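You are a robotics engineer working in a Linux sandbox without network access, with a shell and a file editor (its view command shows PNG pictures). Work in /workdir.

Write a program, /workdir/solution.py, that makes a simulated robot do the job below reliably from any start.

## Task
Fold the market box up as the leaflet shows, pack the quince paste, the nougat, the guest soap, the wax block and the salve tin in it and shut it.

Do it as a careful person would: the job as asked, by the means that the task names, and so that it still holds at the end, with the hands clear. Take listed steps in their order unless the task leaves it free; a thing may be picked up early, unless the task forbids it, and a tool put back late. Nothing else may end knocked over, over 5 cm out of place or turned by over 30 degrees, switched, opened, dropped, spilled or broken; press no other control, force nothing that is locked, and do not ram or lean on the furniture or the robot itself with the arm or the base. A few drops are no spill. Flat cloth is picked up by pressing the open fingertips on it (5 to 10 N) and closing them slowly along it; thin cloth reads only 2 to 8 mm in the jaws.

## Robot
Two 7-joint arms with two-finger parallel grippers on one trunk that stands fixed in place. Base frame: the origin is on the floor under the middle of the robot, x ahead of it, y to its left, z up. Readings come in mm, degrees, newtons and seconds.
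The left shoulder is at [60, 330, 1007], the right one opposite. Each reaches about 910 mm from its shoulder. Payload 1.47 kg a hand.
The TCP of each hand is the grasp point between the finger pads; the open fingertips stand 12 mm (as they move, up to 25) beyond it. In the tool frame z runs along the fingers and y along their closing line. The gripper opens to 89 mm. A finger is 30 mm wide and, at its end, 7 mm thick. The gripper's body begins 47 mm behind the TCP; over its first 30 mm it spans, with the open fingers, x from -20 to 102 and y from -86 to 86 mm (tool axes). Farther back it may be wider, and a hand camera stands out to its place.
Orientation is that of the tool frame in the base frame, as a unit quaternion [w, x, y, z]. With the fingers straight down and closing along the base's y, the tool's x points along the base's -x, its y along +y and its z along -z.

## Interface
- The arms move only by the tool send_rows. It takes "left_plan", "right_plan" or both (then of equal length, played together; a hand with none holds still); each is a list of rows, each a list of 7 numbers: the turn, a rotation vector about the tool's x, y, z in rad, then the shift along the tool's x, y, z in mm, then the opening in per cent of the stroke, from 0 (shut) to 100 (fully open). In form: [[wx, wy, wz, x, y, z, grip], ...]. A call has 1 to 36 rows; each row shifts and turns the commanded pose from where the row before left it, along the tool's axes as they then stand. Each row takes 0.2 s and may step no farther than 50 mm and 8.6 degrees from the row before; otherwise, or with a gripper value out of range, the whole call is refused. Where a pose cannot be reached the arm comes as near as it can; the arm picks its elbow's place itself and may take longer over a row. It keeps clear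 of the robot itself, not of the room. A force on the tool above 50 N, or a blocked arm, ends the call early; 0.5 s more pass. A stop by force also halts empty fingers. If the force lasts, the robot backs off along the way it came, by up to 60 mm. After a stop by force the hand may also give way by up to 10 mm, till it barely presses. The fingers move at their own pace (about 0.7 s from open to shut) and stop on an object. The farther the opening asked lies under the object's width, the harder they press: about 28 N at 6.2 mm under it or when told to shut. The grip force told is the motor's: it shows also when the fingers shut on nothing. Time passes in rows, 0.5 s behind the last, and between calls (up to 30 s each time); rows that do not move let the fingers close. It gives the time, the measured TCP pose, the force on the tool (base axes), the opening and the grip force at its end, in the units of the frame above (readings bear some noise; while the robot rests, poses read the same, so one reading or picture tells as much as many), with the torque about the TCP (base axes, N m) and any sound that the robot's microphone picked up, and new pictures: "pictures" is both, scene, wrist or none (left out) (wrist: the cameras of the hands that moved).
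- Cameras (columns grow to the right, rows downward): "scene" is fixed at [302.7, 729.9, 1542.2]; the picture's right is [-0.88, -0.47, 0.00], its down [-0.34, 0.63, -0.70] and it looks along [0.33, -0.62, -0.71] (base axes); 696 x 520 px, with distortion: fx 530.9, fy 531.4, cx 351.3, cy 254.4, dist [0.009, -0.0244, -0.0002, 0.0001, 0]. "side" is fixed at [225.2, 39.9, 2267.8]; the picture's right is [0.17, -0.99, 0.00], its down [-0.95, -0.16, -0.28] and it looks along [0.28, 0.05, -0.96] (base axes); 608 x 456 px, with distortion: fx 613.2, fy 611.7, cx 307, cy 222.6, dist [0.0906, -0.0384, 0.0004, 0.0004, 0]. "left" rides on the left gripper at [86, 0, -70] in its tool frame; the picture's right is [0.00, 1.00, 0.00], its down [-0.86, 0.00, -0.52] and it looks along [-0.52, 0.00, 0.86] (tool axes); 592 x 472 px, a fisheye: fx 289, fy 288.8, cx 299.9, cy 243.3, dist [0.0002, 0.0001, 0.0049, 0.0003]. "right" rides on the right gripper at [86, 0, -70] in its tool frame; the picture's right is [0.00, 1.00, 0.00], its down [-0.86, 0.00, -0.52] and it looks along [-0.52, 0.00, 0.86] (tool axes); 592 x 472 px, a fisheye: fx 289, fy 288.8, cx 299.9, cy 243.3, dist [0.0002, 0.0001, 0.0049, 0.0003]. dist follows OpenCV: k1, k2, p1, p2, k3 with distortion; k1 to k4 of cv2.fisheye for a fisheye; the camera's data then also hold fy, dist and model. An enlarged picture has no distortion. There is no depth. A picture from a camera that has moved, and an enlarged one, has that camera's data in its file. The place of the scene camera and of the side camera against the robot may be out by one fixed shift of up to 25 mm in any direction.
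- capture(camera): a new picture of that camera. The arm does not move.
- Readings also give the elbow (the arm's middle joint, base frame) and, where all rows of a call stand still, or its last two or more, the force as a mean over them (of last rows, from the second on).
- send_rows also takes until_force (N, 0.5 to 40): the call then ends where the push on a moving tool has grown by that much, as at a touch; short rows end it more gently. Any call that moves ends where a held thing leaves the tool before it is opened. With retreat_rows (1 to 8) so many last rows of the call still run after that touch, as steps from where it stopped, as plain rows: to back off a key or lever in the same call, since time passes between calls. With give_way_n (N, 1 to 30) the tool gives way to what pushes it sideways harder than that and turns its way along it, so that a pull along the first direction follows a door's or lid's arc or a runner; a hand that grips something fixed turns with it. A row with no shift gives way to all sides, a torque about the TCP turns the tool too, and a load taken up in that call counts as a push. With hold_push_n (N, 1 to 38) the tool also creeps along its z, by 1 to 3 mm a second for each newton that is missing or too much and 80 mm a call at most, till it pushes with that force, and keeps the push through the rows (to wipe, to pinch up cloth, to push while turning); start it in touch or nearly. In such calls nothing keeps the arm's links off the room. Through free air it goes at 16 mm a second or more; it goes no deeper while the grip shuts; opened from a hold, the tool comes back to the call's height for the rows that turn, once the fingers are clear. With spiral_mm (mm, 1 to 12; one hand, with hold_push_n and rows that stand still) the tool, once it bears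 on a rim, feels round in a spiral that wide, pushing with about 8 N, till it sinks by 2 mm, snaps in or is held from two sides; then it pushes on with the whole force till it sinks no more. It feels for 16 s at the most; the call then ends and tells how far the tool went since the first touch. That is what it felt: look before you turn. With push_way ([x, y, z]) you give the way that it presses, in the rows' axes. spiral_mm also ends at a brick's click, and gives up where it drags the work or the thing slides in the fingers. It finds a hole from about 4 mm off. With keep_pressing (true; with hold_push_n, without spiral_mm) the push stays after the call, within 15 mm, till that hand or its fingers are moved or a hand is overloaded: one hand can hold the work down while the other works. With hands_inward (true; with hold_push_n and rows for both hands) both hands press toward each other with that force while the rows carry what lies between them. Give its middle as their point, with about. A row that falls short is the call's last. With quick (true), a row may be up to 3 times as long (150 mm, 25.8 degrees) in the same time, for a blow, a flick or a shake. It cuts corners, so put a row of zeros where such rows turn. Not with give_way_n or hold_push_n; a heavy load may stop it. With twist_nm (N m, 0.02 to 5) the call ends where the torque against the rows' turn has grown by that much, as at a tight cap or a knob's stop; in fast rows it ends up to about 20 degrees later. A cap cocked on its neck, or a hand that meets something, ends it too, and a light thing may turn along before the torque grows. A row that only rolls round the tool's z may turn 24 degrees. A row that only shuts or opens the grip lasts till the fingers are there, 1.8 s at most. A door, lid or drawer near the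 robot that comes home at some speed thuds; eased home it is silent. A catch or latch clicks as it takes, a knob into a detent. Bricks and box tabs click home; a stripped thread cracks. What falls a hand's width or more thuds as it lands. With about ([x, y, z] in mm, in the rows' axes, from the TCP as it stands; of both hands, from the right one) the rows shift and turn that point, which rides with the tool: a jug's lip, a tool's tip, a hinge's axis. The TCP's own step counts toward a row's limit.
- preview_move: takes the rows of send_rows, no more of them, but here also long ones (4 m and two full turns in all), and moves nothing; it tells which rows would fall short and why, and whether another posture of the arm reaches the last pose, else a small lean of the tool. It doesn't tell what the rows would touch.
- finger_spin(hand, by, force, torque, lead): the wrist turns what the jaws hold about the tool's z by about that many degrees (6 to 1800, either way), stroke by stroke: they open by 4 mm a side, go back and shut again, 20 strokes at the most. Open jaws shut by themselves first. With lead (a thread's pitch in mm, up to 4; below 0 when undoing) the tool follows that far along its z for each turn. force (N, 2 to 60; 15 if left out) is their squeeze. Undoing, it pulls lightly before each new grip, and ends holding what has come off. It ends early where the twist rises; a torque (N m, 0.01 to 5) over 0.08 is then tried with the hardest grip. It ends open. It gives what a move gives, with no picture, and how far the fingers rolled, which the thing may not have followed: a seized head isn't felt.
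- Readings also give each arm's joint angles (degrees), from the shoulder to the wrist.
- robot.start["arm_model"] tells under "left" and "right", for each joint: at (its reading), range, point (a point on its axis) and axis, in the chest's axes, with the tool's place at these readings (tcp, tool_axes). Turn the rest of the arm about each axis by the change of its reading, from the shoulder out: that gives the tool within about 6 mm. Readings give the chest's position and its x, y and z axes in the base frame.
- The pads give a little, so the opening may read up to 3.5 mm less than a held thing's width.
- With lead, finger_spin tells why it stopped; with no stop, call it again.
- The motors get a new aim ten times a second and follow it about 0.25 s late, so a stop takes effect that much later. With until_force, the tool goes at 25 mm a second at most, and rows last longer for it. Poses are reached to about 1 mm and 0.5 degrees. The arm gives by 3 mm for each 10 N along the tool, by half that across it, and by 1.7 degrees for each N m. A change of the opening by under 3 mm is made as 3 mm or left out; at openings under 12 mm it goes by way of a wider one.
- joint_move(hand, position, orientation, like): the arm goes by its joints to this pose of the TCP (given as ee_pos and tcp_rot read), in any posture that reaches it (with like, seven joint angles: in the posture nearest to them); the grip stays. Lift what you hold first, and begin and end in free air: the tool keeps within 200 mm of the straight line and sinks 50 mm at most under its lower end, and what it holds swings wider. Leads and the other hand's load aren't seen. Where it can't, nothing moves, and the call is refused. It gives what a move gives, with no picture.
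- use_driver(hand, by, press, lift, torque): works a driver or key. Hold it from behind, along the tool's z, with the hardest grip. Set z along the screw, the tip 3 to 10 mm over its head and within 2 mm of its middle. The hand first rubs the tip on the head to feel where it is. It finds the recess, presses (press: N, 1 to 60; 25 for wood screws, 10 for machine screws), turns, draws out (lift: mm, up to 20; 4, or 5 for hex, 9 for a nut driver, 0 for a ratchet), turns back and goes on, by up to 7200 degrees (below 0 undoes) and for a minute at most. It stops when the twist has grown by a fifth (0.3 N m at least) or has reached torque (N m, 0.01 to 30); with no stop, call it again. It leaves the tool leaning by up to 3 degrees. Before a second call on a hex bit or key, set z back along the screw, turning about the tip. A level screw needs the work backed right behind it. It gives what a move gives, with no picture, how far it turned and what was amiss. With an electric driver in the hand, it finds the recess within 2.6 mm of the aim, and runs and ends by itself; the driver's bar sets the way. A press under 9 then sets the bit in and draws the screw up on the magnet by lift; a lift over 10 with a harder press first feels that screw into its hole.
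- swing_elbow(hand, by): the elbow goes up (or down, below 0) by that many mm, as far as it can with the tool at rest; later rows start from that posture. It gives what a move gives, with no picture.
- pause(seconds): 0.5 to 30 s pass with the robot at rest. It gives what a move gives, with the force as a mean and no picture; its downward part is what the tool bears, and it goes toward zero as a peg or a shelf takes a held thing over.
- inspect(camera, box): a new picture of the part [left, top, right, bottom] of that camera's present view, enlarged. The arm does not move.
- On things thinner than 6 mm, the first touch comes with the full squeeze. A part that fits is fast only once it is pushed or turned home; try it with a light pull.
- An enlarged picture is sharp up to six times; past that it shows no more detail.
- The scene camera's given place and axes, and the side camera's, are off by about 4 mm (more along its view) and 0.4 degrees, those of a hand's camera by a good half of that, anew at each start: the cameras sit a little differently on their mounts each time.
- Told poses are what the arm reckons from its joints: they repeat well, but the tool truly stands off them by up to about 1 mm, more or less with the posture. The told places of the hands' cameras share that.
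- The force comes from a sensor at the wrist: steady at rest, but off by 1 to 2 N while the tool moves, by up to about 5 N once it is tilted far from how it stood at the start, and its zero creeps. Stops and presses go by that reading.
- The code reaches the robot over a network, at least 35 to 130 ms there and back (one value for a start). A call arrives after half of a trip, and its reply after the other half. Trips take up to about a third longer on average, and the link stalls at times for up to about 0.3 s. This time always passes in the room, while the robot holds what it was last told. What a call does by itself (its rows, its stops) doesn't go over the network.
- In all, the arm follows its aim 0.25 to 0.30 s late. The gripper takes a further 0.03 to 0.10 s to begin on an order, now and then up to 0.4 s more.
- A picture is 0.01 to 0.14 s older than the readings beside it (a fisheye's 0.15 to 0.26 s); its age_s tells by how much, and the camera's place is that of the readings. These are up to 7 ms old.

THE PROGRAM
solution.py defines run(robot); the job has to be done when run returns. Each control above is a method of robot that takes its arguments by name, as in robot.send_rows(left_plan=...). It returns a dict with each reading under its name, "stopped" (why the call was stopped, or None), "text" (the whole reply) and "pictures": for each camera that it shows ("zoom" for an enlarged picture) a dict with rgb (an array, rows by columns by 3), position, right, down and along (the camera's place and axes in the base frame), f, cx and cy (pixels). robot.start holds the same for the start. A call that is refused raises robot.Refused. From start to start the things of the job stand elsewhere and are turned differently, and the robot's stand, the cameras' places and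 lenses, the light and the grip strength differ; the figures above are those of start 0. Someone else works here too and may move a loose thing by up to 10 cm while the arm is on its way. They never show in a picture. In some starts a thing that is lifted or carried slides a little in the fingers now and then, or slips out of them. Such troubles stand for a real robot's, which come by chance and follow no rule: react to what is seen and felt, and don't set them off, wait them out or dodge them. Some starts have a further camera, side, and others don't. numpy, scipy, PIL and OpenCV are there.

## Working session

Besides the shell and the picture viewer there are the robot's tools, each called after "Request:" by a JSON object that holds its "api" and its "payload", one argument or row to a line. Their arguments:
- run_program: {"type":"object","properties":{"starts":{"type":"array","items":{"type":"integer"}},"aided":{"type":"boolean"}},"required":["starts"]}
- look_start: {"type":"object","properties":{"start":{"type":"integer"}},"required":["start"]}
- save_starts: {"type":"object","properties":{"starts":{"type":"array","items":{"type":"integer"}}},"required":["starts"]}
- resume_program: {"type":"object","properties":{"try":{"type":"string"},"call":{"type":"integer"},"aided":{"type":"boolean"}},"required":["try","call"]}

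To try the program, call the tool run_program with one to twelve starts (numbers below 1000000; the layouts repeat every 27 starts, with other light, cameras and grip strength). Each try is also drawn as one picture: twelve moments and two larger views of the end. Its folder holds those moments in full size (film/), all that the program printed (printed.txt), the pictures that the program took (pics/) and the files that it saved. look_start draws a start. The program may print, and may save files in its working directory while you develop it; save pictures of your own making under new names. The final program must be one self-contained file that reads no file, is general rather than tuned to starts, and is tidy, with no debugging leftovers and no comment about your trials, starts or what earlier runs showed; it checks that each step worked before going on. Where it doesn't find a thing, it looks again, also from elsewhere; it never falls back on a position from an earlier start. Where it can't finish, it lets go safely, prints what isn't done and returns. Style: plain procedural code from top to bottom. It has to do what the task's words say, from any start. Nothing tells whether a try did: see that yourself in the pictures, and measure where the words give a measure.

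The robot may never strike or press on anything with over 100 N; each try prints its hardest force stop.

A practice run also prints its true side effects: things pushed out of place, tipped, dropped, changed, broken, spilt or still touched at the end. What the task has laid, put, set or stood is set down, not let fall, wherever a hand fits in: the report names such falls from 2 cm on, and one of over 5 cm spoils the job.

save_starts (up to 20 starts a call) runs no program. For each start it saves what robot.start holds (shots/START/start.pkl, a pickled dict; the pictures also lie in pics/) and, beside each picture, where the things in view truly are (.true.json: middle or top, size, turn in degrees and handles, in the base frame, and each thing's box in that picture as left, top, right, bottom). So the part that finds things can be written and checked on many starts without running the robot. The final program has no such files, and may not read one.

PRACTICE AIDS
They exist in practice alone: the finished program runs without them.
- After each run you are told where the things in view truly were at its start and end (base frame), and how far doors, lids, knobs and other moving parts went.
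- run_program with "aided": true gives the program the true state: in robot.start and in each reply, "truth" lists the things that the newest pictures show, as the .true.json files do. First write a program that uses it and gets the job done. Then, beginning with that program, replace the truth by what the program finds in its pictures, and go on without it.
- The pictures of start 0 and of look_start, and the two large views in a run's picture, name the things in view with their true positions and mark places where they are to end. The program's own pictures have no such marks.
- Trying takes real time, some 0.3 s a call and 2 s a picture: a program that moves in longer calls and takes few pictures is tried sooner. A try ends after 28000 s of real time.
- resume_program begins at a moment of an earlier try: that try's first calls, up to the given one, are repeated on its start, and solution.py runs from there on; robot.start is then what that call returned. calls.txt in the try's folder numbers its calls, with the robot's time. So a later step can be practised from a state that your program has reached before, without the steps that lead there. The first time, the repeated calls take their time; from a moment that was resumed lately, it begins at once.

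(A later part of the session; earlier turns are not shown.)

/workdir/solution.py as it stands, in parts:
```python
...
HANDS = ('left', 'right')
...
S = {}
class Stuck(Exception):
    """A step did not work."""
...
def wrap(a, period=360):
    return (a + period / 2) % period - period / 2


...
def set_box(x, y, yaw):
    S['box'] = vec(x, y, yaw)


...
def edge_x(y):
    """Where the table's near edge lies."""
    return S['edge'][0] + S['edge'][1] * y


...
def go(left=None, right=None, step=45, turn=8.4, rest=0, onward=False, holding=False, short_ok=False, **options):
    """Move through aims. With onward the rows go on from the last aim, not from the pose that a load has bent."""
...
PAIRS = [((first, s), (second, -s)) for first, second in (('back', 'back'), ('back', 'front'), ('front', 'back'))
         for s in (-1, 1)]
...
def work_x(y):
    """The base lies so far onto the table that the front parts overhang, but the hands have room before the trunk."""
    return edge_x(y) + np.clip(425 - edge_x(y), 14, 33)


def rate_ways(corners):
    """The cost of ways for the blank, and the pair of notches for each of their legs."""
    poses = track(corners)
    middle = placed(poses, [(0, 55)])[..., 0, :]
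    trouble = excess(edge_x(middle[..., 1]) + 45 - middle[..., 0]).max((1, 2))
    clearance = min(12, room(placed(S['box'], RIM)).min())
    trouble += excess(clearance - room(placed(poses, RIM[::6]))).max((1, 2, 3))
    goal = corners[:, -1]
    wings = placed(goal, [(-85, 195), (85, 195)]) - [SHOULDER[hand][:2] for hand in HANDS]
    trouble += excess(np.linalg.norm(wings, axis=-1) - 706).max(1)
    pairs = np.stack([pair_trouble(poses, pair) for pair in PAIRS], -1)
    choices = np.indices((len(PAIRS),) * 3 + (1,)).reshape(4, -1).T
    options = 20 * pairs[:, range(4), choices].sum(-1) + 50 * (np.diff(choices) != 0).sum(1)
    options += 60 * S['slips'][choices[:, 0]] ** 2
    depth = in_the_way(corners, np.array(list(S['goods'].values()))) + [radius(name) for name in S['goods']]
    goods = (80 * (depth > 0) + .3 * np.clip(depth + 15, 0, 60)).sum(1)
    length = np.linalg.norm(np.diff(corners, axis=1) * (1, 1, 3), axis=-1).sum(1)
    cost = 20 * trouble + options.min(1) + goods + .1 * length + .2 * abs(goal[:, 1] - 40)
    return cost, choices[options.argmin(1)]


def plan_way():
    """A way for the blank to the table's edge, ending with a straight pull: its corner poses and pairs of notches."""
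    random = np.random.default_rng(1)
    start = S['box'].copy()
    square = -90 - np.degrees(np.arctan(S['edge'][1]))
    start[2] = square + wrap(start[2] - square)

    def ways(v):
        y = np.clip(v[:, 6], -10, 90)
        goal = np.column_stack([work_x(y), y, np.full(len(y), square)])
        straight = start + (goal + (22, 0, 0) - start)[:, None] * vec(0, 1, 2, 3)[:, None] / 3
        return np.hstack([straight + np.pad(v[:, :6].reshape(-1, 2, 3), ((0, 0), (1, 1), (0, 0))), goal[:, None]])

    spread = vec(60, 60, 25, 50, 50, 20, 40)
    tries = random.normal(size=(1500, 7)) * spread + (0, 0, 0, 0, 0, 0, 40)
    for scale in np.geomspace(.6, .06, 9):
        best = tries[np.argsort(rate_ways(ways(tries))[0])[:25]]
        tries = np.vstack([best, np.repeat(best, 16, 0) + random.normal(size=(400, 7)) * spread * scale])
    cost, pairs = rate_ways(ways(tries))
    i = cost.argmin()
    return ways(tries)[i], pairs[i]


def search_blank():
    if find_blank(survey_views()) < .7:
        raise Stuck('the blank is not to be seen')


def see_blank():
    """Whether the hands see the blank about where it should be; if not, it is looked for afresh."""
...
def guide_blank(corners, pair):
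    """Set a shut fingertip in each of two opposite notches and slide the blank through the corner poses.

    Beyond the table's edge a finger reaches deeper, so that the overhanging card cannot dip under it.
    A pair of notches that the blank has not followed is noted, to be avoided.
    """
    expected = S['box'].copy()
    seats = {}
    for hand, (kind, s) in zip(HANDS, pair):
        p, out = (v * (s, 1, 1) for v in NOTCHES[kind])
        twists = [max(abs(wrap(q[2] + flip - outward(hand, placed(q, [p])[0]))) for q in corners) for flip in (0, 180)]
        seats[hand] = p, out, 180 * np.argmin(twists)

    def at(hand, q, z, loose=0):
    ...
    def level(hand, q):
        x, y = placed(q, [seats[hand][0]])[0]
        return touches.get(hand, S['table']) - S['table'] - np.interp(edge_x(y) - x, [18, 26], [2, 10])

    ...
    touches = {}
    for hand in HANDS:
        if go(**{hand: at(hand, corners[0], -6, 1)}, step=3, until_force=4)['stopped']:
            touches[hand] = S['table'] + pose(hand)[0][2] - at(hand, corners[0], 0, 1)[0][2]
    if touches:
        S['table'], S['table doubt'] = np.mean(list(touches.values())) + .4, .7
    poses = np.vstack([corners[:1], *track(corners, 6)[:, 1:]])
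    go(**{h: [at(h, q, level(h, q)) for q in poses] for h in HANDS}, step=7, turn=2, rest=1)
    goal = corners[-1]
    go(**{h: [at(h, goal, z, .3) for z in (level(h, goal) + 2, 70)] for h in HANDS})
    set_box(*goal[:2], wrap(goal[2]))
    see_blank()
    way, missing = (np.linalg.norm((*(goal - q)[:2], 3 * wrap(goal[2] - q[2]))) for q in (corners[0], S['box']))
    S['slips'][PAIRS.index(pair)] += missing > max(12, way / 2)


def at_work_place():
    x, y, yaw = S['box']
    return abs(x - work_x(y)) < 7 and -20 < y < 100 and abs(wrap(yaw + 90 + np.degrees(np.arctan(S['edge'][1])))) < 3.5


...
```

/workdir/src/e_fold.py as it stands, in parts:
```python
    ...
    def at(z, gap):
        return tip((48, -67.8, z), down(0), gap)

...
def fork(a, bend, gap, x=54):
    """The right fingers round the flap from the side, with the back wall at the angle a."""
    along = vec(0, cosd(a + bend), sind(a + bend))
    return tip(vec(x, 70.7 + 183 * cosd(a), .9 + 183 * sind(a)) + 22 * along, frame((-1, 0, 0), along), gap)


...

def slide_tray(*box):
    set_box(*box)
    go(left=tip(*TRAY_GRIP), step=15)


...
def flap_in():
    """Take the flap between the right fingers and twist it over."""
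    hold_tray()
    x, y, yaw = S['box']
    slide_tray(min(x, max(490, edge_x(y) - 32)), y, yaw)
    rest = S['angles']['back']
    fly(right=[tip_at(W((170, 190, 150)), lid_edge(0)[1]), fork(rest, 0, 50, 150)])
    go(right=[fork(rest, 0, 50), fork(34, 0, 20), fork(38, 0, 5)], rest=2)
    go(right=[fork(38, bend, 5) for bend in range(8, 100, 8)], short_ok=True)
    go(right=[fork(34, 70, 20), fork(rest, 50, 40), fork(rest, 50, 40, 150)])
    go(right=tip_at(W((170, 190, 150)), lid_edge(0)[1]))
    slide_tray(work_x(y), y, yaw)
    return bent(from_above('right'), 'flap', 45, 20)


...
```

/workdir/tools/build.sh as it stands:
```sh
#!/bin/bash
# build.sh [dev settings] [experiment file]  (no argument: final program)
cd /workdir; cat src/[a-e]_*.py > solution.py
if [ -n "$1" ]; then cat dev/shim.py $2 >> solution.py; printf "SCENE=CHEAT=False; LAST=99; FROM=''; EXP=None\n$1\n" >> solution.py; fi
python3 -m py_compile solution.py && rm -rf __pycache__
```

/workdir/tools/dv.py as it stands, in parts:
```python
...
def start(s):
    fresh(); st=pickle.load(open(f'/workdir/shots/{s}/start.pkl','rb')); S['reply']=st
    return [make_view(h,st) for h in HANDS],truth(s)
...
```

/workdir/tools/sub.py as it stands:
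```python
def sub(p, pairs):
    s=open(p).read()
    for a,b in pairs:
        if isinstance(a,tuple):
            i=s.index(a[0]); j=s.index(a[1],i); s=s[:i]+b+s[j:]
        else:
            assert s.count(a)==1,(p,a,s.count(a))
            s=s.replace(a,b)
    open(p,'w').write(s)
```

View /workdir/view/a.png

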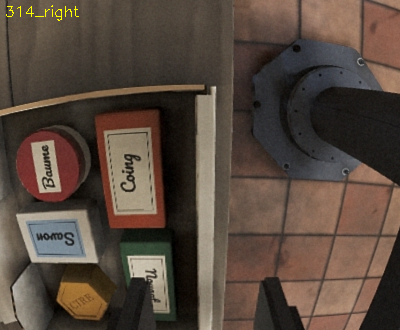

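```bash
cd /workdir && python3 - <<'E'
import sys; sys.path.insert(0,'tools')
from sub import sub
sub('src/d_goods.py', [
("""    goal = corners[-1]
    go(**{h: [at(h, goal, z, .3) for z in (level(h, goal) + 2, 70)] for h in HANDS})
    set_box(*goal[:2], wrap(goal[2]))
    see_blank()
    way, missing = (np.linalg.norm((*(goal - q)[:2], 3 * wrap(goal[2] - q[2]))) for q in (corners[0], S['box']))
    S['slips'][PAIRS.index(pair)] += missing > max(12, way / 2)
""","""    goal = corners[-1]
    go(**{h: [at(h, goal, z, .3) for z in (level(h, goal) + 2, 70)] for h in HANDS})
    set_box(*goal[:2], wrap(goal[2]))
    see_blank()
"""),
("""    A pair of notches that the blank has not followed is noted, to be avoided.
""",""),
("""def rate_ways(corners):
    \"\"\"The cost of ways for the blank, and the pair of notches for each of their legs.\"\"\"
""","""def square_yaw():
    \"\"\"The box's turn when its front lies along the table's edge.\"\"\"
    return -90 - np.degrees(np.arctan(S['edge'][1]))


def rate_ways(corners):
    \"\"\"The cost of ways for the blank, and the pair of notches for each of their legs.

    A pair that has failed to move the blank costs more to begin with.
    \"\"\"
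"""),
("""    square = -90 - np.degrees(np.arctan(S['edge'][1]))
    start[2]""","""    square = square_yaw()
    start[2]"""),
("abs(wrap(yaw + 90 + np.degrees(np.arctan(S['edge'][1])))) < 3.5","abs(wrap(yaw - square_yaw())) < 3.5"),
("""                search_blank()
    else:
        raise Stuck("the blank could not""","""                search_blank()
            moved = S['box'] - corners[0]
            S['slips'][pairs[0]] += np.linalg.norm((*moved[:2], 3 * wrap(moved[2]))) < 15
    else:
        raise Stuck("the blank could not"""),
])
sub('src/e_fold.py', [
("""def slide_tray(*box):
    set_box(*box)
""","""def slide_tray(x, y):
    \"\"\"Slide the held tray to a place, square to the table's edge.\"\"\"
    set_box(x, y, square_yaw())
"""),
("""    x, y, yaw = S['box']
    slide_tray(min(x, max(490, edge_x(y) - 32)), y, yaw)
""","""    x, y, _ = S['box']
    slide_tray(min(x, max(490, edge_x(y) - 32)), y)
"""),
("fork(rest, 0, 50, 150)])\n    go(right=[fork(rest, 0, 50)","fork(rest, 0, 50, 150)], short_ok=True)\n    go(right=[fork(rest, 0, 50)"),
("slide_tray(work_x(y), y, yaw)","slide_tray(work_x(y), y)"),
])
E
diff bak/src_088/d_goods.py src/d_goods.py; diff bak/src_088/e_fold.py src/e_fold.py; tools/build.sh && awk 'length>120' solution.py; python3 tools/dry.py 0 6 20 9 12 2>&1 | tail -6; cp solution.py bak/solution_v7.py; rm -rf bak/src_089; cp -r src bak/src_089
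```

```text
418a419,423
> def square_yaw():
>     """The box's turn when its front lies along the table's edge."""
>     return -90 - np.degrees(np.arctan(S['edge'][1]))
> 
> 
420c425,428
<     """The cost of ways for the blank, and the pair of notches for each of their legs."""
---
>     """The cost of ways for the blank, and the pair of notches for each of their legs.
> 
>     A pair that has failed to move the blank costs more to begin with.
>     """
444c452
<     square = -90 - np.degrees(np.arctan(S['edge'][1]))
---
>     square = square_yaw()
482d489
<     A pair of notches that the blank has not followed is noted, to be avoided.
520,521d526
<     way, missing = (np.linalg.norm((*(goal - q)[:2], 3 * wrap(goal[2] - q[2]))) for q in (corners[0], S['box']))
<     S['slips'][PAIRS.index(pair)] += missing > max(12, way / 2)
526c531
<     return abs(x - work_x(y)) < 7 and -20 < y < 100 and abs(wrap(yaw + 90 + np.degrees(np.arctan(S['edge'][1])))) < 3.5
---
>     return abs(x - work_x(y)) < 7 and -20 < y < 100 and abs(wrap(yaw - square_yaw())) < 3.5
547a553,554
>             moved = S['box'] - corners[0]
>             S['slips'][pairs[0]] += np.linalg.norm((*moved[:2], 3 * wrap(moved[2]))) < 15
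237,238c237,239
< def slide_tray(*box):
<     set_box(*box)
---
> def slide_tray(x, y):
>     """Slide the held tray to a place, square to the table's edge."""
>     set_box(x, y, square_yaw())
266,267c267,268
<     x, y, yaw = S['box']
<     slide_tray(min(x, max(490, edge_x(y) - 32)), y, yaw)
---
>     x, y, _ = S['box']
>     slide_tray(min(x, max(490, edge_x(y) - 32)), y)
269c270
<     fly(right=[tip_at(W((170, 190, 150)), lid_edge(0)[1]), fork(rest, 0, 50, 150)])
---
>     fly(right=[tip_at(W((170, 190, 150)), lid_edge(0)[1]), fork(rest, 0, 50, 150)], short_ok=True)
274c275
<     slide_tray(work_x(y), y, yaw)
---
>     slide_tray(work_x(y), y)
0 x407 y40 n 276 t377 jm 5 | 
6 x451 y40 n 288 t385 jm 6 | 
20 x491 y40 n 310 t404 jm 6 | 
9 x497 y40 n 297 t394 jm 5 | 
12 x499 y39 n 289 t388 jm 7 | 
```

Request:
{"api": "run_program", "payload": {
  "starts": [232,233,234,235,237,238,239,240,241,242,249,290]
}}

```text
start 232: the program ran to its end; ended at 514 s after 299 calls; force stops 0; side effects: none; picture: runs/089_start232/film.png
truly, at the start (base frame, mm): market box middle [594.0, -72.0, 741.0], turned -24.0 degrees; quince paste middle [839.0, -330.0, 750.0], turned -139.0 degrees; market box inside top [595.0, -71.0, 742.0], turned -24.0 degrees; nougat middle [530.0, -299.0, 750.0], turned -125.0 degrees; guest soap middle [677.0, -277.0, 750.0], turned 114.0 degrees; wax block middle [535.0, 409.0, 750.0], turned -63.0 degrees; salve tin middle [719.0, 276.0, 750.0], turned 70.0 degrees; market box inner wall middle [532.0, -211.0, 741.0], turned to -0.0 degrees (shut 90.0, open 0.0); market box wall top middle [543.0, -186.0, 741.0], turned to -0.0 degrees (shut 90.0, open 0.0); market box front wall middle [555.0, -160.0, 741.0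], turned to -0.0 degrees (shut 90.0, open 0.0); market box left front ear middle [453.0, -116.0, 741.0], turned to -0.0 degrees (shut 90.0, open 0.0); market box left back ear middle [531.0, 60.0, 741.0], turned to 0.0 degrees (shut 90.0, open 0.0); market box right front ear middle [656.0, -206.0, 741.0], turned to -0.0 degrees (shut 90.0, open 0.0); market box left lid wing middle [579.0, 143.0, 741.0], turned to 0.0 degrees (shut 90.0, open 0.0); market box left side middle [492.0, -27.0, 741.0], turned to -0.0 degrees (shut 90.0, open 0.0); market box back wall middle [633.0, 15.0, 741.0], turned to -0.0 degrees (shut 90.0, open 0.0)
truly, at the end (base frame, mm): market box middle [578.0, -16.0, 741.0], turned -1.0 degrees; quince paste middle [619.0, -44.0, 752.0], turned 1.0 degrees; market box inside top [578.0, -14.0, 742.0], turned -1.0 degrees; nougat middle [540.0, -45.0, 752.0], turned 1.0 degrees; guest soap middle [581.0, 14.0, 752.0], turned -92.0 degrees; wax block middle [526.0, 12.0, 752.0], turned -62.0 degrees; salve tin middle [632.0, 9.0, 752.0], turned 70.0 degrees; market box left front ear middle [520.0, -83.0, 766.0], turned to 89.6 degrees (shut 90.0, open 0.0); market box wall top middle [577.0, -84.0, 792.0], turned to 83.4 degrees (shut 90.0, open 0.0); market box front wall middle [577.0, -87.0, 767.0], turned to 89.5 degrees (shut 90.0, open 0.0); market box inner wall middle [577.0, -80.0, 768.0], turned to 95.7 degrees (shut 90.0, open 0.0); market box lid flap middle [578.0, -76.0, 768.0], turned to 86.5 degrees (shut 90.0, open 0.0); market box left back ear middle [520.0, 53.0, 766.0], turned to 89.5 degrees (shut 90.0, open 0.0); market box back wall middle [579.0, 56.0, 767.0], turned to 87.6 degrees (shut 90.0, open 0.0); market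 box right front ear middle [635.0, -84.0, 767.0], turned to 89.6 degrees (shut 90.0, open 0.0); market box left side middle [492.0, -15.0, 767.0], turned to 90.1 degrees (shut 90.0, open 0.0)
truly, parts that move: market box inner wall turns from 90 (shut) to 0 (open) degrees: -0 at the start, -0 to 108 on the way, 95.7 at the end; market box wall top turns from 90 (shut) to 0 (open) degrees: -0 at the start, -0.2 to 96.5 on the way, 83.4 at the end; market box front wall turns from 90 (shut) to 0 (open) degrees: -0 at the start, -0.8 to 91 on the way, 89.5 at the end; market box left front ear turns from 90 (shut) to 0 (open) degrees: -0 at the start, -5.9 to 170.2 on the way, 89.6 at the end; market box left back ear turns from 90 (shut) to 0 (open) degrees: 0 at the start, -5.9 to 168.8 on the way, 89.5 at the end; market box right front ear turns from 90 (shut) to 0 (open) degrees: -0 at the start, -4.6 to 169.8 on the way, 89.6 at the end; market box left lid wing turns from 90 (shut) to 0 (open) degrees: 0 at the start, -0.2 to 172 on the way, 92 at the end; market box left side turns from 90 (shut) to 0 (open) degrees: -0 at the start, -0 to 139.3 on the way, 90.1 at the end
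The box is folded, packed and shut.

start 233: the program ran to its end; ended at 384 s after 209 calls; force stops 0; side effects: none; picture: runs/089_start233/film.png
truly, at the start (base frame, mm): market box middle [629.0, 45.0, 741.0], turned -3.0 degrees; quince paste middle [658.0, -265.0, 750.0], turned -93.0 degrees; market box inside top [629.0, 47.0, 742.0], turned -3.0 degrees; nougat middle [710.0, -386.0, 750.0], turned -15.0 degrees; guest soap middle [869.0, -343.0, 750.0], turned 30.0 degrees; wax block middle [700.0, 416.0, 750.0], turned 117.0 degrees; salve tin middle [849.0, 282.0, 750.0], turned 55.0 degrees; market box left back ear middle [523.0, 147.0, 741.0], turned to 0.0 degrees (shut 90.0, open 0.0); market box left side middle [518.0, 52.0, 741.0], turned to -0.0 degrees (shut 90.0, open 0.0); market box left lid wing middle [539.0, 242.0, 741.0], turned to 0.0 degrees (shut 90.0, open 0.0); market box back wall middle [635.0, 141.0, 741.0], turned to -0.0 degrees (shut 90.0, open 0.0); market box left front ear middle [512.0, -45.0, 741.0], turned to -0.0 degrees (shut 90.0, open 0.0); market box lid middle [640.0, 232.0, 741.0], turned to 0.0 degrees (shut 90.0, open 0.0); market box lid flap middle [645.0, 320.0, 741.0], turned to 0.0 degrees (shut 90.0, open 0.0); market box front wall middle [623.0, -51.0, 741.0], turned to -0.0 degrees (shut 90.0, open 0.0); market box wall top middle [622.0, -79.0, 741.0], turned to -0.0 degrees (shut 90.0, open 0.0)
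truly, at the end (base frame, mm): market box middle [525.0, -18.0, 741.0], turned -106.0 degrees; quince paste middle [658.0, -265.0, 750.0], turned -93.0 degrees; market box inside top [527.0, -18.0, 742.0], turned -106.0 degrees; nougat middle [710.0, -386.0, 750.0], turned -15.0 degrees; guest soap middle [869.0, -343.0, 750.0], turned 30.0 degrees; wax block middle [700.0, 416.0, 750.0], turned 117.0 degrees; salve tin middle [849.0, 282.0, 750.0], turned 55.0 degrees; market box right side middle [501.0, -101.0, 767.0], turned to 88.9 degrees (shut 90.0, open 0.0); market box right lid wing middle [663.0, -143.0, 815.0], turned to 92.0 degrees (shut 90.0, open 0.0); market box right back ear middle [573.0, -93.0, 767.0], turned to 91.0 degrees (shut 90.0, open 0.0); market box right front ear middle [444.0, -54.0, 767.0], turned to 89.6 degrees (shut 90.0, open 0.0); market box left front ear middle [476.0, 56.0, 766.0], turned to 89.6 degrees (shut 90.0, open 0.0); market box left side middle [550.0, 65.0, 767.0], turned to 90.0 degrees (shut 90.0, open 0.0); market box wall top middle [460.0, 2.0, 792.0], turned to 83.2 degrees (shut 90.0, open 0.0); market box front wall middle [457.0, 2.0, 767.0], turned to 89.5 degrees (shut 90.0, open 0.0); market box inner wall middle [463.0, 1.0, 768.0], turned to 95.9 degrees (shut 90.0, open 0.0)
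truly, parts that move: market box left back ear turns from 90 (shut) to 0 (open) degrees: 0 at the start, -3.3 to 169.9 on the way, 87.1 at the end; market box left side turns from 90 (shut) to 0 (open) degrees: -0 at the start, -3.1 to 137.8 on the way, 90 at the end; market box left lid wing turns from 90 (shut) to 0 (open) degrees: 0 at the start, 0 to 47.6 on the way, 44.4 at the end; market box back wall turns from 90 (shut) to 0 (open) degrees: -0 at the start, -1.8 to 90.5 on the way, 28.7 at the end; market box left front ear turns from 90 (shut) to 0 (open) degrees: -0 at the start, -7.5 to 167.7 on the way, 89.6 at the end; market box lid turns from 90 (shut) to 0 (open) degrees: 0 at the start, -1.1 to 4.2 on the way, -1.1 at the end; market box lid flap turns from 90 (shut) to 0 (open) degrees: 0 at the start, 0 to 93.2 on the way, 44.2 at the end; market box front wall turns from 90 (shut) to 0 (open) degrees: -0 at the start, -0.8 to 91 on the way, 89.5 at the end
A try was broken off: left hand out of reach, approached as far as the arm can: row 11 (row 11: the arm is stretched; short by 12.0 mm and 9.0 degrees).
A try was broken off: left hand out of reach, approached as far as the arm can: row 11 (row 11: the arm is stretched; short by 12.0 mm and 9.0 degrees).
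Stopped: a wing of the lid does not stay in. Not done: folding the lid's wings, setting the box back on the table, packing the goods, shutting the box.

start 234: the program ran to its end; ended at 524 s after 305 calls; force stops 0; side effects: none; picture: runs/089_start234/film.png
truly, at the start (base frame, mm): market box middle [638.0, -48.0, 741.0], turned 23.0 degrees; quince paste middle [481.0, -328.0, 750.0], turned 54.0 degrees; market box inside top [637.0, -46.0, 742.0], turned 23.0 degrees; nougat middle [750.0, -278.0, 750.0], turned 94.0 degrees; guest soap middle [584.0, -288.0, 750.0], turned 169.0 degrees; wax block middle [494.0, 294.0, 750.0], turned -84.0 degrees; salve tin middle [769.0, 340.0, 750.0], turned -170.0 degrees; market box left lid wing middle [469.0, 88.0, 741.0], turned to 0.0 degrees (shut 90.0, open 0.0); market box lid flap middle [529.0, 205.0, 741.0], turned to 0.0 degrees (shut 90.0, open 0.0); market box lid middle [564.0, 125.0, 741.0], turned to 0.0 degrees (shut 90.0, open 0.0); market box left back ear middle [498.0, -4.0, 741.0], turned to 0.0 degrees (shut 90.0, open 0.0); market box left side middle [535.0, -92.0, 741.0], turned to -0.0 degrees (shut 90.0, open 0.0); market box left front ear middle [573.0, -181.0, 741.0], turned to -0.0 degrees (shut 90.0, open 0.0); market box back wall middle [600.0, 40.0, 741.0], turned to -0.0 degrees (shut 90.0, open 0.0); market box right lid wing middle [656.0, 167.0, 741.0], turned to 0.0 degrees (shut 90.0, open 0.0); market box right back ear middle [702.0, 84.0, 741.0], turned to 0.0 degrees (shut 90.0, open 0.0)
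truly, at the end (base frame, mm): market box middle [530.0, -15.0, 741.0], turned -1.0 degrees; quince paste middle [571.0, -46.0, 752.0], turned 177.0 degrees; market box inside top [531.0, -14.0, 742.0], turned -1.0 degrees; nougat middle [491.0, -49.0, 752.0], turned -180.0 degrees; guest soap middle [532.0, 13.0, 752.0], turned -91.0 degrees; wax block middle [479.0, 10.0, 752.0], turned -61.0 degrees; salve tin middle [583.0, 4.0, 752.0], turned -172.0 degrees; market box wall top middle [530.0, -83.0, 792.0], turned to 84.3 degrees (shut 90.0, open 0.0); market box left front ear middle [473.0, -83.0, 766.0], turned to 89.6 degrees (shut 90.0, open 0.0); market box front wall middle [530.0, -86.0, 767.0], turned to 89.5 degrees (shut 90.0, open 0.0); market box inner wall middle [530.0, -80.0, 767.0], turned to 94.9 degrees (shut 90.0, open 0.0); market box lid flap middle [530.0, -76.0, 771.0], turned to 87.3 degrees (shut 90.0, open 0.0); market box left back ear middle [473.0, 53.0, 766.0], turned to 89.5 degrees (shut 90.0, open 0.0); market box right front ear middle [587.0, -84.0, 767.0], turned to 89.6 degrees (shut 90.0, open 0.0); market box back wall middle [531.0, 56.0, 767.0], turned to 87.6 degrees (shut 90.0, open 0.0); market box left lid wing middle [449.0, -11.0, 773.0], turned to 92.0 degrees (shut 90.0, open 0.0)
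truly, parts that move: market box left lid wing turns from 90 (shut) to 0 (open) degrees: 0 at the start, -0.2 to 172 on the way, 92 at the end; market box lid flap turns from 90 (shut) to 0 (open) degrees: 0 at the start, 0 to 108.7 on the way, 87.3 at the end; market box lid turns from 90 (shut) to 0 (open) degrees: 0 at the start, -0.7 to 92.4 on the way, 92.4 at the end; market box left back ear turns from 90 (shut) to 0 (open) degrees: 0 at the start, -5 to 168.6 on the way, 89.5 at the end; market box left side turns from 90 (shut) to 0 (open) degrees: -0 at the start, -0.1 to 138.8 on the way, 90.1 at the end; market box left front ear turns from 90 (shut) to 0 (open) degrees: -0 at the start, -5 to 169 on the way, 89.6 at the end; market box back wall turns from 90 (shut) to 0 (open) degrees: -0 at the start, -1.7 to 90.5 on the way, 87.6 at the end; market box right lid wing turns from 90 (shut) to 0 (open) degrees: 0 at the start, 0 to 172 on the way, 92 at the end
The box is folded, packed and shut.

start 235: the program ran to its end; ended at 550 s after 306 calls; force stops 0; side effects: none; picture: runs/089_start235/film.png
truly, at the start (base frame, mm): market box middle [621.0, -9.0, 741.0], turned 26.0 degrees; quince paste middle [510.0, -193.0, 750.0], turned -177.0 degrees; market box inside top [620.0, -8.0, 742.0], turned 26.0 degrees; nougat middle [686.0, -346.0, 750.0], turned 116.0 degrees; guest soap middle [569.0, -293.0, 750.0], turned -152.0 degrees; wax block middle [625.0, 350.0, 750.0], turned 13.0 degrees; salve tin middle [791.0, 230.0, 750.0], turned 83.0 degrees; market box left lid wing middle [445.0, 117.0, 741.0], turned to 0.0 degrees (shut 90.0, open 0.0); market box lid middle [537.0, 159.0, 741.0], turned to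 -0.0 degrees (shut 90.0, open 0.0); market box left back ear middle [479.0, 27.0, 741.0], turned to 0.0 degrees (shut 90.0, open 0.0); market box lid flap middle [499.0, 237.0, 741.0], turned to 0.0 degrees (shut 90.0, open 0.0); market box back wall middle [578.0, 77.0, 741.0], turned to -0.0 degrees (shut 90.0, open 0.0); market box left front ear middle [564.0, -146.0, 741.0], turned to -0.0 degrees (shut 90.0, open 0.0); market box right lid wing middle [627.0, 207.0, 741.0], turned to 0.0 degrees (shut 90.0, open 0.0); market box left side middle [521.0, -59.0, 741.0], turned to -0.0 degrees (shut 90.0, open 0.0); market box right back ear middle [678.0, 126.0, 741.0], turned to 0.0 degrees (shut 90.0, open 0.0)
truly, at the end (base frame, mm): market box middle [573.0, -17.0, 741.0], turned 0.0 degrees; quince paste middle [614.0, -45.0, 752.0], turned 1.0 degrees; market box inside top [573.0, -16.0, 742.0], turned 0.0 degrees; nougat middle [535.0, -49.0, 752.0], turned 2.0 degrees; guest soap middle [574.0, 12.0, 752.0], turned 90.0 degrees; wax block middle [523.0, 8.0, 752.0], turned 0.0 degrees; salve tin middle [626.0, 7.0, 752.0], turned 75.0 degrees; market box left front ear middle [517.0, -86.0, 766.0], turned to 89.6 degrees (shut 90.0, open 0.0); market box wall top middle [574.0, -85.0, 792.0], turned to 84.5 degrees (shut 90.0, open 0.0); market box front wall middle [574.0, -88.0, 767.0], turned to 89.5 degrees (shut 90.0, open 0.0); market box inner wall middle [574.0, -82.0, 767.0], turned to 94.7 degrees (shut 90.0, open 0.0); market box lid flap middle [574.0, -78.0, 769.0], turned to 86.7 degrees (shut 90.0, open 0.0); market box left back ear middle [514.0, 50.0, 766.0], turned to 89.5 degrees (shut 90.0, open 0.0); market box back wall middle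 [573.0, 54.0, 767.0], turned to 87.6 degrees (shut 90.0, open 0.0); market box right front ear middle [631.0, -85.0, 767.0], turned to 89.6 degrees (shut 90.0, open 0.0); market box left side middle [487.0, -18.0, 767.0], turned to 90.0 degrees (shut 90.0, open 0.0)
truly, parts that move: market box left lid wing turns from 90 (shut) to 0 (open) degrees: 0 at the start, -0.1 to 172 on the way, 92.2 at the end; market box lid turns from 90 (shut) to 0 (open) degrees: -0 at the start, -0.9 to 93.1 on the way, 93.1 at the end; market box left back ear turns from 90 (shut) to 0 (open) degrees: 0 at the start, -3.3 to 171.6 on the way, 89.5 at the end; market box lid flap turns from 90 (shut) to 0 (open) degrees: 0 at the start, 0 to 103.4 on the way, 86.7 at the end; market box back wall turns from 90 (shut) to 0 (open) degrees: -0 at the start, -1.8 to 90.5 on the way, 87.6 at the end; market box left front ear turns from 90 (shut) to 0 (open) degrees: -0 at the start, -3.3 to 168.4 on the way, 89.6 at the end; market box right lid wing turns from 90 (shut) to 0 (open) degrees: 0 at the start, 0 to 172 on the way, 92.2 at the end; market box left side turns from 90 (shut) to 0 (open) degrees: -0 at the start, -0.1 to 137.7 on the way, 90 at the end
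The box is folded, packed and shut.

start 237: the program ran to its end; ended at 558 s after 316 calls; force stops 0; side effects: none; picture: runs/089_start237/film.png
truly, at the start (base frame, mm): market box middle [627.0, -2.0, 741.0], turned 7.0 degrees; quince paste middle [481.0, -327.0, 750.0], turned -11.0 degrees; market box inside top [627.0, 0.0, 742.0], turned 7.0 degrees; nougat middle [467.0, -208.0, 750.0], turned -80.0 degrees; guest soap middle [733.0, -286.0, 750.0], turned 112.0 degrees; wax block middle [436.0, 228.0, 750.0], turned 88.0 degrees; salve tin middle [486.0, 382.0, 750.0], turned -36.0 degrees; market box left lid wing middle [503.0, 175.0, 741.0], turned to 0.0 degrees (shut 90.0, open 0.0); market box left front ear middle [529.0, -112.0, 741.0], turned to -0.0 degrees (shut 90.0, open 0.0); market box left back ear middle [505.0, 79.0, 741.0], turned to 0.0 degrees (shut 90.0, open 0.0); market box left side middle [517.0, -15.0, 741.0], turned to -0.0 degrees (shut 90.0, open 0.0); market box lid middle [605.0, 184.0, 741.0], turned to 0.0 degrees (shut 90.0, open 0.0); market box back wall middle [616.0, 93.0, 741.0], turned to -0.0 degrees (shut 90.0, open 0.0); market box lid flap middle [594.0, 271.0, 741.0], turned to 0.0 degrees (shut 90.0, open 0.0); market box wall top middle [642.0, -125.0, 741.0], turned to -0.0 degrees (shut 90.0, open 0.0); market box inner wall middle [646.0, -153.0, 741.0], turned to -0.0 degrees (shut 90.0, open 0.0)
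truly, at the end (base frame, mm): market box middle [527.0, -16.0, 741.0], turned 0.0 degrees; quince paste middle [566.0, -44.0, 752.0], turned 180.0 degrees; market box inside top [527.0, -14.0, 742.0], turned 0.0 degrees; nougat middle [488.0, -42.0, 752.0], turned 0.0 degrees; guest soap middle [528.0, 15.0, 752.0], turned -90.0 degrees; wax block middle [476.0, 9.0, 752.0], turned 119.0 degrees; salve tin middle [579.0, 5.0, 752.0], turned -48.0 degrees; market box wall top middle [527.0, -84.0, 792.0], turned to 83.7 degrees (shut 90.0, open 0.0); market box left front ear middle [470.0, -84.0, 766.0], turned to 89.6 degrees (shut 90.0, open 0.0); market box front wall middle [527.0, -87.0, 767.0], turned to 89.5 degrees (shut 90.0, open 0.0); market box inner wall middle [527.0, -81.0, 768.0], turned to 95.4 degrees (shut 90.0, open 0.0); market box lid flap middle [527.0, -77.0, 770.0], turned to 87.0 degrees (shut 90.0, open 0.0); market box left back ear middle [468.0, 52.0, 766.0], turned to 89.5 degrees (shut 90.0, open 0.0); market box right front ear middle [584.0, -84.0, 767.0], turned to 89.6 degrees (shut 90.0, open 0.0); market box back wall middle [527.0, 56.0, 767.0], turned to 87.6 degrees (shut 90.0, open 0.0); market box left lid wing middle [445.0, -13.0, 772.0], turned to 92.6 degrees (shut 90.0, open 0.0)
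truly, parts that move: market box left lid wing turns from 90 (shut) to 0 (open) degrees: 0 at the start, -0.2 to 172 on the way, 92.6 at the end; market box left front ear turns from 90 (shut) to 0 (open) degrees: -0 at the start, -5.3 to 169.6 on the way, 89.6 at the end; market box left back ear turns from 90 (shut) to 0 (open) degrees: 0 at the start, -5.2 to 168.5 on the way, 89.5 at the end; market box left side turns from 90 (shut) to 0 (open) degrees: -0 at the start, -0 to 138.9 on the way, 90.3 at the end; market box lid turns from 90 (shut) to 0 (open) degrees: 0 at the start, -0.7 to 92.8 on the way, 92.8 at the end; market box back wall turns from 90 (shut) to 0 (open) degrees: -0 at the start, -1.7 to 90.5 on the way, 87.6 at the end; market box lid flap turns from 90 (shut) to 0 (open) degrees: 0 at the start, 0 to 103.5 on the way, 87 at the end; market box wall top turns from 90 (shut) to 0 (open) degrees: -0 at the start, -0.2 to 100.1 on the way, 83.7 at the end
The box is folded, packed and shut.

start 238: the program ran to its end; ended at 500 s after 287 calls; force stops 0; side effects: none; picture: runs/089_start238/film.png
truly, at the start (base frame, mm): market box middle [579.0, -10.0, 741.0], turned -36.0 degrees; quince paste middle [622.0, -434.0, 750.0], turned 136.0 degrees; market box inside top [580.0, -9.0, 742.0], turned -36.0 degrees; nougat middle [560.0, -324.0, 750.0], turned 0.0 degrees; guest soap middle [657.0, -347.0, 750.0], turned 98.0 degrees; wax block middle [504.0, 235.0, 750.0], turned 160.0 degrees; salve tin middle [640.0, 364.0, 750.0], turned -109.0 degrees; market box inner wall middle [490.0, -133.0, 741.0], turned to 0.0 degrees (shut 90.0, open 0.0); market box right front ear middle [612.0, -154.0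, 741.0], turned to -0.0 degrees (shut 90.0, open 0.0); market box left back ear middle [545.0, 133.0, 741.0], turned to 0.0 degrees (shut 90.0, open 0.0); market box left side middle [489.0, 56.0, 741.0], turned to -0.0 degrees (shut 90.0, open 0.0); market box wall top middle [506.0, -110.0, 741.0], turned to 0.0 degrees (shut 90.0, open 0.0); market box front wall middle [523.0, -88.0, 741.0], turned to 0.0 degrees (shut 90.0, open 0.0); market box left lid wing middle [609.0, 204.0, 741.0], turned to 0.0 degrees (shut 90.0, open 0.0); market box left front ear middle [432.0, -23.0, 741.0], turned to 0.0 degrees (shut 90.0, open 0.0); market box back wall middle [635.0, 68.0, 741.0], turned to -0.0 degrees (shut 90.0, open 0.0)
truly, at the end (base frame, mm): market box middle [528.0, -16.0, 741.0], turned -1.0 degrees; quince paste middle [567.0, -44.0, 752.0], turned 0.0 degrees; market box inside top [528.0, -14.0, 742.0], turned -1.0 degrees; guest soap middle [529.0, 13.0, 752.0], turned -91.0 degrees; wax block middle [474.0, 10.0, 752.0], turned 179.0 degrees; salve tin middle [580.0, 8.0, 752.0], turned -119.0 degrees; market box wall top middle [527.0, -84.0, 792.0], turned to 83.6 degrees (shut 90.0, open 0.0); market box left front ear middle [470.0, -83.0, 766.0], turned to 89.6 degrees (shut 90.0, open 0.0); market box front wall middle [527.0, -86.0, 767.0], turned to 89.5 degrees (shut 90.0, open 0.0); market box inner wall middle [527.0, -80.0, 768.0], turned to 95.5 degrees (shut 90.0, open 0.0); market box lid flap middle [527.0, -76.0, 770.0], turned to 87.2 degrees (shut 90.0, open 0.0); market box left back ear middle [470.0, 53.0, 766.0], turned to 89.5 degrees (shut 90.0, open 0.0); market box right front ear middle [585.0, -84.0, 767.0], turned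 to 89.6 degrees (shut 90.0, open 0.0); market box back wall middle [529.0, 56.0, 767.0], turned to 87.6 degrees (shut 90.0, open 0.0); market box left lid wing middle [447.0, -12.0, 772.0], turned to 92.0 degrees (shut 90.0, open 0.0); market box left side middle [442.0, -15.0, 767.0], turned to 89.9 degrees (shut 90.0, open 0.0)
truly, parts that move: market box inner wall turns from 90 (shut) to 0 (open) degrees: 0 at the start, 0 to 108.6 on the way, 95.5 at the end; market box right front ear turns from 90 (shut) to 0 (open) degrees: -0 at the start, -5.5 to 168.3 on the way, 89.6 at the end; market box left back ear turns from 90 (shut) to 0 (open) degrees: 0 at the start, -3.7 to 169.4 on the way, 89.5 at the end; market box left side turns from 90 (shut) to 0 (open) degrees: -0 at the start, -0 to 137.9 on the way, 89.9 at the end; market box wall top turns from 90 (shut) to 0 (open) degrees: 0 at the start, 0 to 99.5 on the way, 83.6 at the end; market box front wall turns from 90 (shut) to 0 (open) degrees: 0 at the start, -0.8 to 91 on the way, 89.5 at the end; market box left lid wing turns from 90 (shut) to 0 (open) degrees: 0 at the start, -0.1 to 172 on the way, 92 at the end; market box left front ear turns from 90 (shut) to 0 (open) degrees: 0 at the start, -3.7 to 168.8 on the way, 89.6 at the end
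The box is folded, packed and shut.

start 239: the program ran to its end; ended at 596 s after 369 calls; force stops 0; side effects: none; picture: runs/089_start239/film.png
truly, at the start (base frame, mm): market box middle [618.0, 95.0, 741.0], turned 23.0 degrees; quince paste middle [576.0, -149.0, 750.0], turned -27.0 degrees; market box inside top [618.0, 96.0, 742.0], turned 23.0 degrees; nougat middle [509.0, -261.0, 750.0], turned 107.0 degrees; guest soap middle [778.0, -129.0, 750.0], turned -74.0 degrees; wax block middle [619.0, 484.0, 750.0], turned 98.0 degrees; salve tin middle [779.0, 349.0, 750.0], turned 79.0 degrees; market box left front ear middle [553.0, -38.0, 741.0], turned to -0.0 degrees (shut 90.0, open 0.0); market box left side middle [516.0, 51.0, 741.0], turned to -0.0 degrees (shut 90.0, open 0.0); market box inner wall middle [677.0, -45.0, 741.0], turned to -0.0 degrees (shut 90.0, open 0.0); market box wall top middle [667.0, -20.0, 741.0], turned to -0.0 degrees (shut 90.0, open 0.0); market box front wall middle [656.0, 6.0, 741.0], turned to -0.0 degrees (shut 90.0, open 0.0); market box left back ear middle [479.0, 139.0, 741.0], turned to 0.0 degrees (shut 90.0, open 0.0); market box lid flap middle [512.0, 348.0, 741.0], turned to 0.0 degrees (shut 90.0, open 0.0)
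truly, at the end (base frame, mm): market box middle [579.0, -18.0, 741.0], turned -1.0 degrees; quince paste middle [617.0, -48.0, 752.0], turned 178.0 degrees; market box inside top [579.0, -16.0, 742.0], turned -1.0 degrees; nougat middle [536.0, -44.0, 752.0], turned -1.0 degrees; guest soap middle [580.0, 12.0, 752.0], turned 88.0 degrees; wax block middle [526.0, 7.0, 752.0], turned 58.0 degrees; salve tin middle [632.0, 4.0, 752.0], turned 72.0 degrees; market box left front ear middle [520.0, -85.0, 766.0], turned to 89.6 degrees (shut 90.0, open 0.0); market box wall top middle [577.0, -86.0, 792.0], turned to 84.3 degrees (shut 90.0, open 0.0); market box front wall middle [577.0, -89.0, 767.0], turned to 89.5 degrees (shut 90.0, open 0.0); market box inner wall middle [577.0, -82.0, 767.0], turned to 94.8 degrees (shut 90.0, open 0.0); market box lid flap middle [577.0, -78.0, 770.0], turned to 87.1 degrees (shut 90.0, open 0.0); market box left back ear middle [522.0, 51.0, 766.0], turned to 89.5 degrees (shut 90.0, open 0.0); market box back wall middle [580.0, 54.0, 767.0], turned to 87.6 degrees (shut 90.0, open 0.0); market box right front ear middle [635.0, -87.0, 767.0], turned to 89.6 degrees (shut 90.0, open 0.0); market box left side middle [492.0, -16.0, 767.0], turned to 90.0 degrees (shut 90.0, open 0.0)
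truly, parts that move: market box left front ear turns from 90 (shut) to 0 (open) degrees: -0 at the start, -7 to 168.8 on the way, 89.6 at the end; market box left side turns from 90 (shut) to 0 (open) degrees: -0 at the start, -5.3 to 138.3 on the way, 90 at the end; market box inner wall turns from 90 (shut) to 0 (open) degrees: -0 at the start, -0.3 to 107.6 on the way, 94.8 at the end; market box wall top turns from 90 (shut) to 0 (open) degrees: -0 at the start, -0.5 to 100.1 on the way, 84.3 at the end; market box front wall turns from 90 (shut) to 0 (open) degrees: -0 at the start, -0.7 to 90.8 on the way, 89.5 at the end; market box left back ear turns from 90 (shut) to 0 (open) degrees: 0 at the start, -4.3 to 170.2 on the way, 89.5 at the end; market box lid flap turns from 90 (shut) to 0 (open) degrees: 0 at the start, 0 to 105.5 on the way, 87.1 at the end; market box right lid wing turns from 90 (shut) to 0 (open) degrees: 0 at the start, 0 to 172 on the way, 91.6 at the end
The box is folded, packed and shut.

start 240: the program ran to its end; ended at 583 s after 345 calls; force stops 0; side effects: none; picture: runs/089_start240/film.png
truly, at the start (base frame, mm): market box middle [566.0, -119.0, 741.0], turned 24.0 degrees; quince paste middle [455.0, -293.0, 750.0], turned -73.0 degrees; market box inside top [565.0, -118.0, 742.0], turned 24.0 degrees; nougat middle [531.0, -404.0, 750.0], turned -94.0 degrees; guest soap middle [776.0, -381.0, 750.0], turned -41.0 degrees; wax block middle [569.0, 231.0, 750.0], turned -166.0 degrees; salve tin middle [642.0, 333.0, 750.0], turned 149.0 degrees; market box lid flap middle [454.0, 131.0, 741.0], turned to 0.0 degrees (shut 90.0, open 0.0); market box lid middle [489.0, 52.0, 741.0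], turned to -0.0 degrees (shut 90.0, open 0.0); market box left lid wing middle [395.0, 13.0, 741.0], turned to 0.0 degrees (shut 90.0, open 0.0); market box left front ear middle [504.0, -253.0, 741.0], turned to -0.0 degrees (shut 90.0, open 0.0); market box right lid wing middle [580.0, 96.0, 741.0], turned to 0.0 degrees (shut 90.0, open 0.0); market box back wall middle [527.0, -32.0, 741.0], turned to -0.0 degrees (shut 90.0, open 0.0); market box left side middle [464.0, -165.0, 741.0], turned to -0.0 degrees (shut 90.0, open 0.0); market box left back ear middle [425.0, -78.0, 741.0], turned to 0.0 degrees (shut 90.0, open 0.0); market box right back ear middle [628.0, 13.0, 741.0], turned to 0.0 degrees (shut 90.0, open 0.0)
truly, at the end (base frame, mm): market box middle [527.0, -19.0, 741.0], turned -1.0 degrees; quince paste middle [571.0, -50.0, 752.0], turned -1.0 degrees; market box inside top [527.0, -17.0, 742.0], turned -1.0 degrees; nougat middle [487.0, -52.0, 752.0], turned 178.0 degrees; guest soap middle [528.0, 9.0, 752.0], turned 88.0 degrees; wax block middle [476.0, 8.0, 752.0], turned 178.0 degrees; salve tin middle [580.0, 1.0, 752.0], turned 148.0 degrees; market box wall top middle [526.0, -87.0, 792.0], turned to 84.3 degrees (shut 90.0, open 0.0); market box lid flap middle [526.0, -78.0, 795.0], turned to 93.0 degrees (shut 90.0, open 0.0); market box left front ear middle [469.0, -85.0, 766.0], turned to 89.6 degrees (shut 90.0, open 0.0); market box front wall middle [525.0, -90.0, 767.0], turned to 89.4 degrees (shut 90.0, open 0.0); market box inner wall middle [526.0, -83.0, 767.0], turned to 94.8 degrees (shut 90.0, open 0.0); market box left back ear middle [470.0, 51.0, 766.0], turned to 89.4 degrees (shut 90.0, open 0.0);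 market box right front ear middle [583.0, -88.0, 767.0], turned to 89.6 degrees (shut 90.0, open 0.0); market box back wall middle [529.0, 53.0, 767.0], turned to 86.8 degrees (shut 90.0, open 0.0); market box left lid wing middle [446.0, -15.0, 785.0], turned to 92.7 degrees (shut 90.0, open 0.0)
truly, parts that move: market box lid flap turns from 90 (shut) to 0 (open) degrees: 0 at the start, 0 to 104.1 on the way, 93 at the end; market box lid turns from 90 (shut) to 0 (open) degrees: -0 at the start, -0.9 to 82.9 on the way, 82.9 at the end; market box left lid wing turns from 90 (shut) to 0 (open) degrees: 0 at the start, 0 to 172 on the way, 92.7 at the end; market box left front ear turns from 90 (shut) to 0 (open) degrees: -0 at the start, -9.4 to 169.8 on the way, 89.6 at the end; market box right lid wing turns from 90 (shut) to 0 (open) degrees: 0 at the start, 0 to 172 on the way, 92.1 at the end; market box back wall turns from 90 (shut) to 0 (open) degrees: -0 at the start, -1.8 to 90.5 on the way, 86.8 at the end; market box left side turns from 90 (shut) to 0 (open) degrees: -0 at the start, -18.8 to 138.1 on the way, 89.9 at the end; market box left back ear turns from 90 (shut) to 0 (open) degrees: 0 at the start, -4 to 168.8 on the way, 89.4 at the end
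A try was broken off: the box is not to be seen.
A try was broken off: the box is not to be seen.
Stopped: the lid does not stay shut. Not done: shutting the box.

start 241: the program ran to its end; ended at 552 s after 310 calls; force stops 0; side effects: none; picture: runs/089_start241/film.png
truly, at the start (base frame, mm): market box middle [588.0, 154.0, 741.0], turned -158.0 degrees; quince paste middle [433.0, -95.0, 750.0], turned -101.0 degrees; market box inside top [588.0, 153.0, 742.0], turned -158.0 degrees; nougat middle [447.0, -215.0, 750.0], turned -50.0 degrees; guest soap middle [691.0, -235.0, 750.0], turned 102.0 degrees; wax block middle [737.0, 335.0, 750.0], turned -62.0 degrees; salve tin middle [519.0, 494.0, 750.0], turned 31.0 degrees; market box inner wall middle [531.0, 295.0, 741.0], turned to -0.0 degrees (shut 90.0, open 0.0); market box wall top middle [541.0, 269.0, 741.0], turned to -0.0 degrees (shut 90.0, open 0.0); market box right front ear middle [448.0, 202.0, 741.0], turned to -0.0 degrees (shut 90.0, open 0.0); market box front wall middle [552.0, 243.0, 741.0], turned to -0.0 degrees (shut 90.0, open 0.0); market box right side middle [484.0, 113.0, 741.0], turned to -0.0 degrees (shut 90.0, open 0.0); market box left front ear middle [655.0, 286.0, 741.0], turned to -0.0 degrees (shut 90.0, open 0.0); market box right back ear middle [521.0, 24.0, 741.0], turned to 0.0 degrees (shut 90.0, open 0.0); market box right lid wing middle [566.0, -60.0, 741.0], turned to 0.0 degrees (shut 90.0, open 0.0); market box left side middle [691.0, 196.0, 741.0], turned to -0.0 degrees (shut 90.0, open 0.0)
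truly, at the end (base frame, mm): market box middle [477.0, -17.0, 741.0], turned 0.0 degrees; quince paste middle [515.0, -44.0, 752.0], turned 0.0 degrees; market box inside top [477.0, -15.0, 742.0], turned 0.0 degrees; nougat middle [439.0, -47.0, 752.0], turned -179.0 degrees; guest soap middle [478.0, 13.0, 752.0], turned -92.0 degrees; wax block middle [425.0, 10.0, 752.0], turned -61.0 degrees; market box wall top middle [477.0, -85.0, 792.0], turned to 84.6 degrees (shut 90.0, open 0.0); market box left front ear middle [420.0, -85.0, 766.0], turned to 89.6 degrees (shut 90.0, open 0.0); market box front wall middle [477.0, -88.0, 767.0], turned to 89.5 degrees (shut 90.0, open 0.0); market box inner wall middle [477.0, -82.0, 767.0], turned to 94.5 degrees (shut 90.0, open 0.0); market box lid flap middle [477.0, -78.0, 770.0], turned to 88.2 degrees (shut 90.0, open 0.0); market box right front ear middle [534.0, -85.0, 767.0], turned to 89.6 degrees (shut 90.0, open 0.0); market box back wall middle [477.0, 54.0, 767.0], turned to 88.5 degrees (shut 90.0, open 0.0); market box left back ear middle [418.0, 51.0, 766.0], turned to 89.5 degrees (shut 90.0, open 0.0); market box right back ear middle [536.0, 51.0, 767.0], turned to 89.5 degrees (shut 90.0, open 0.0); market box lid middle [477.0, -11.0, 792.0], turned to 91.7 degrees (shut 90.0, open 0.0)
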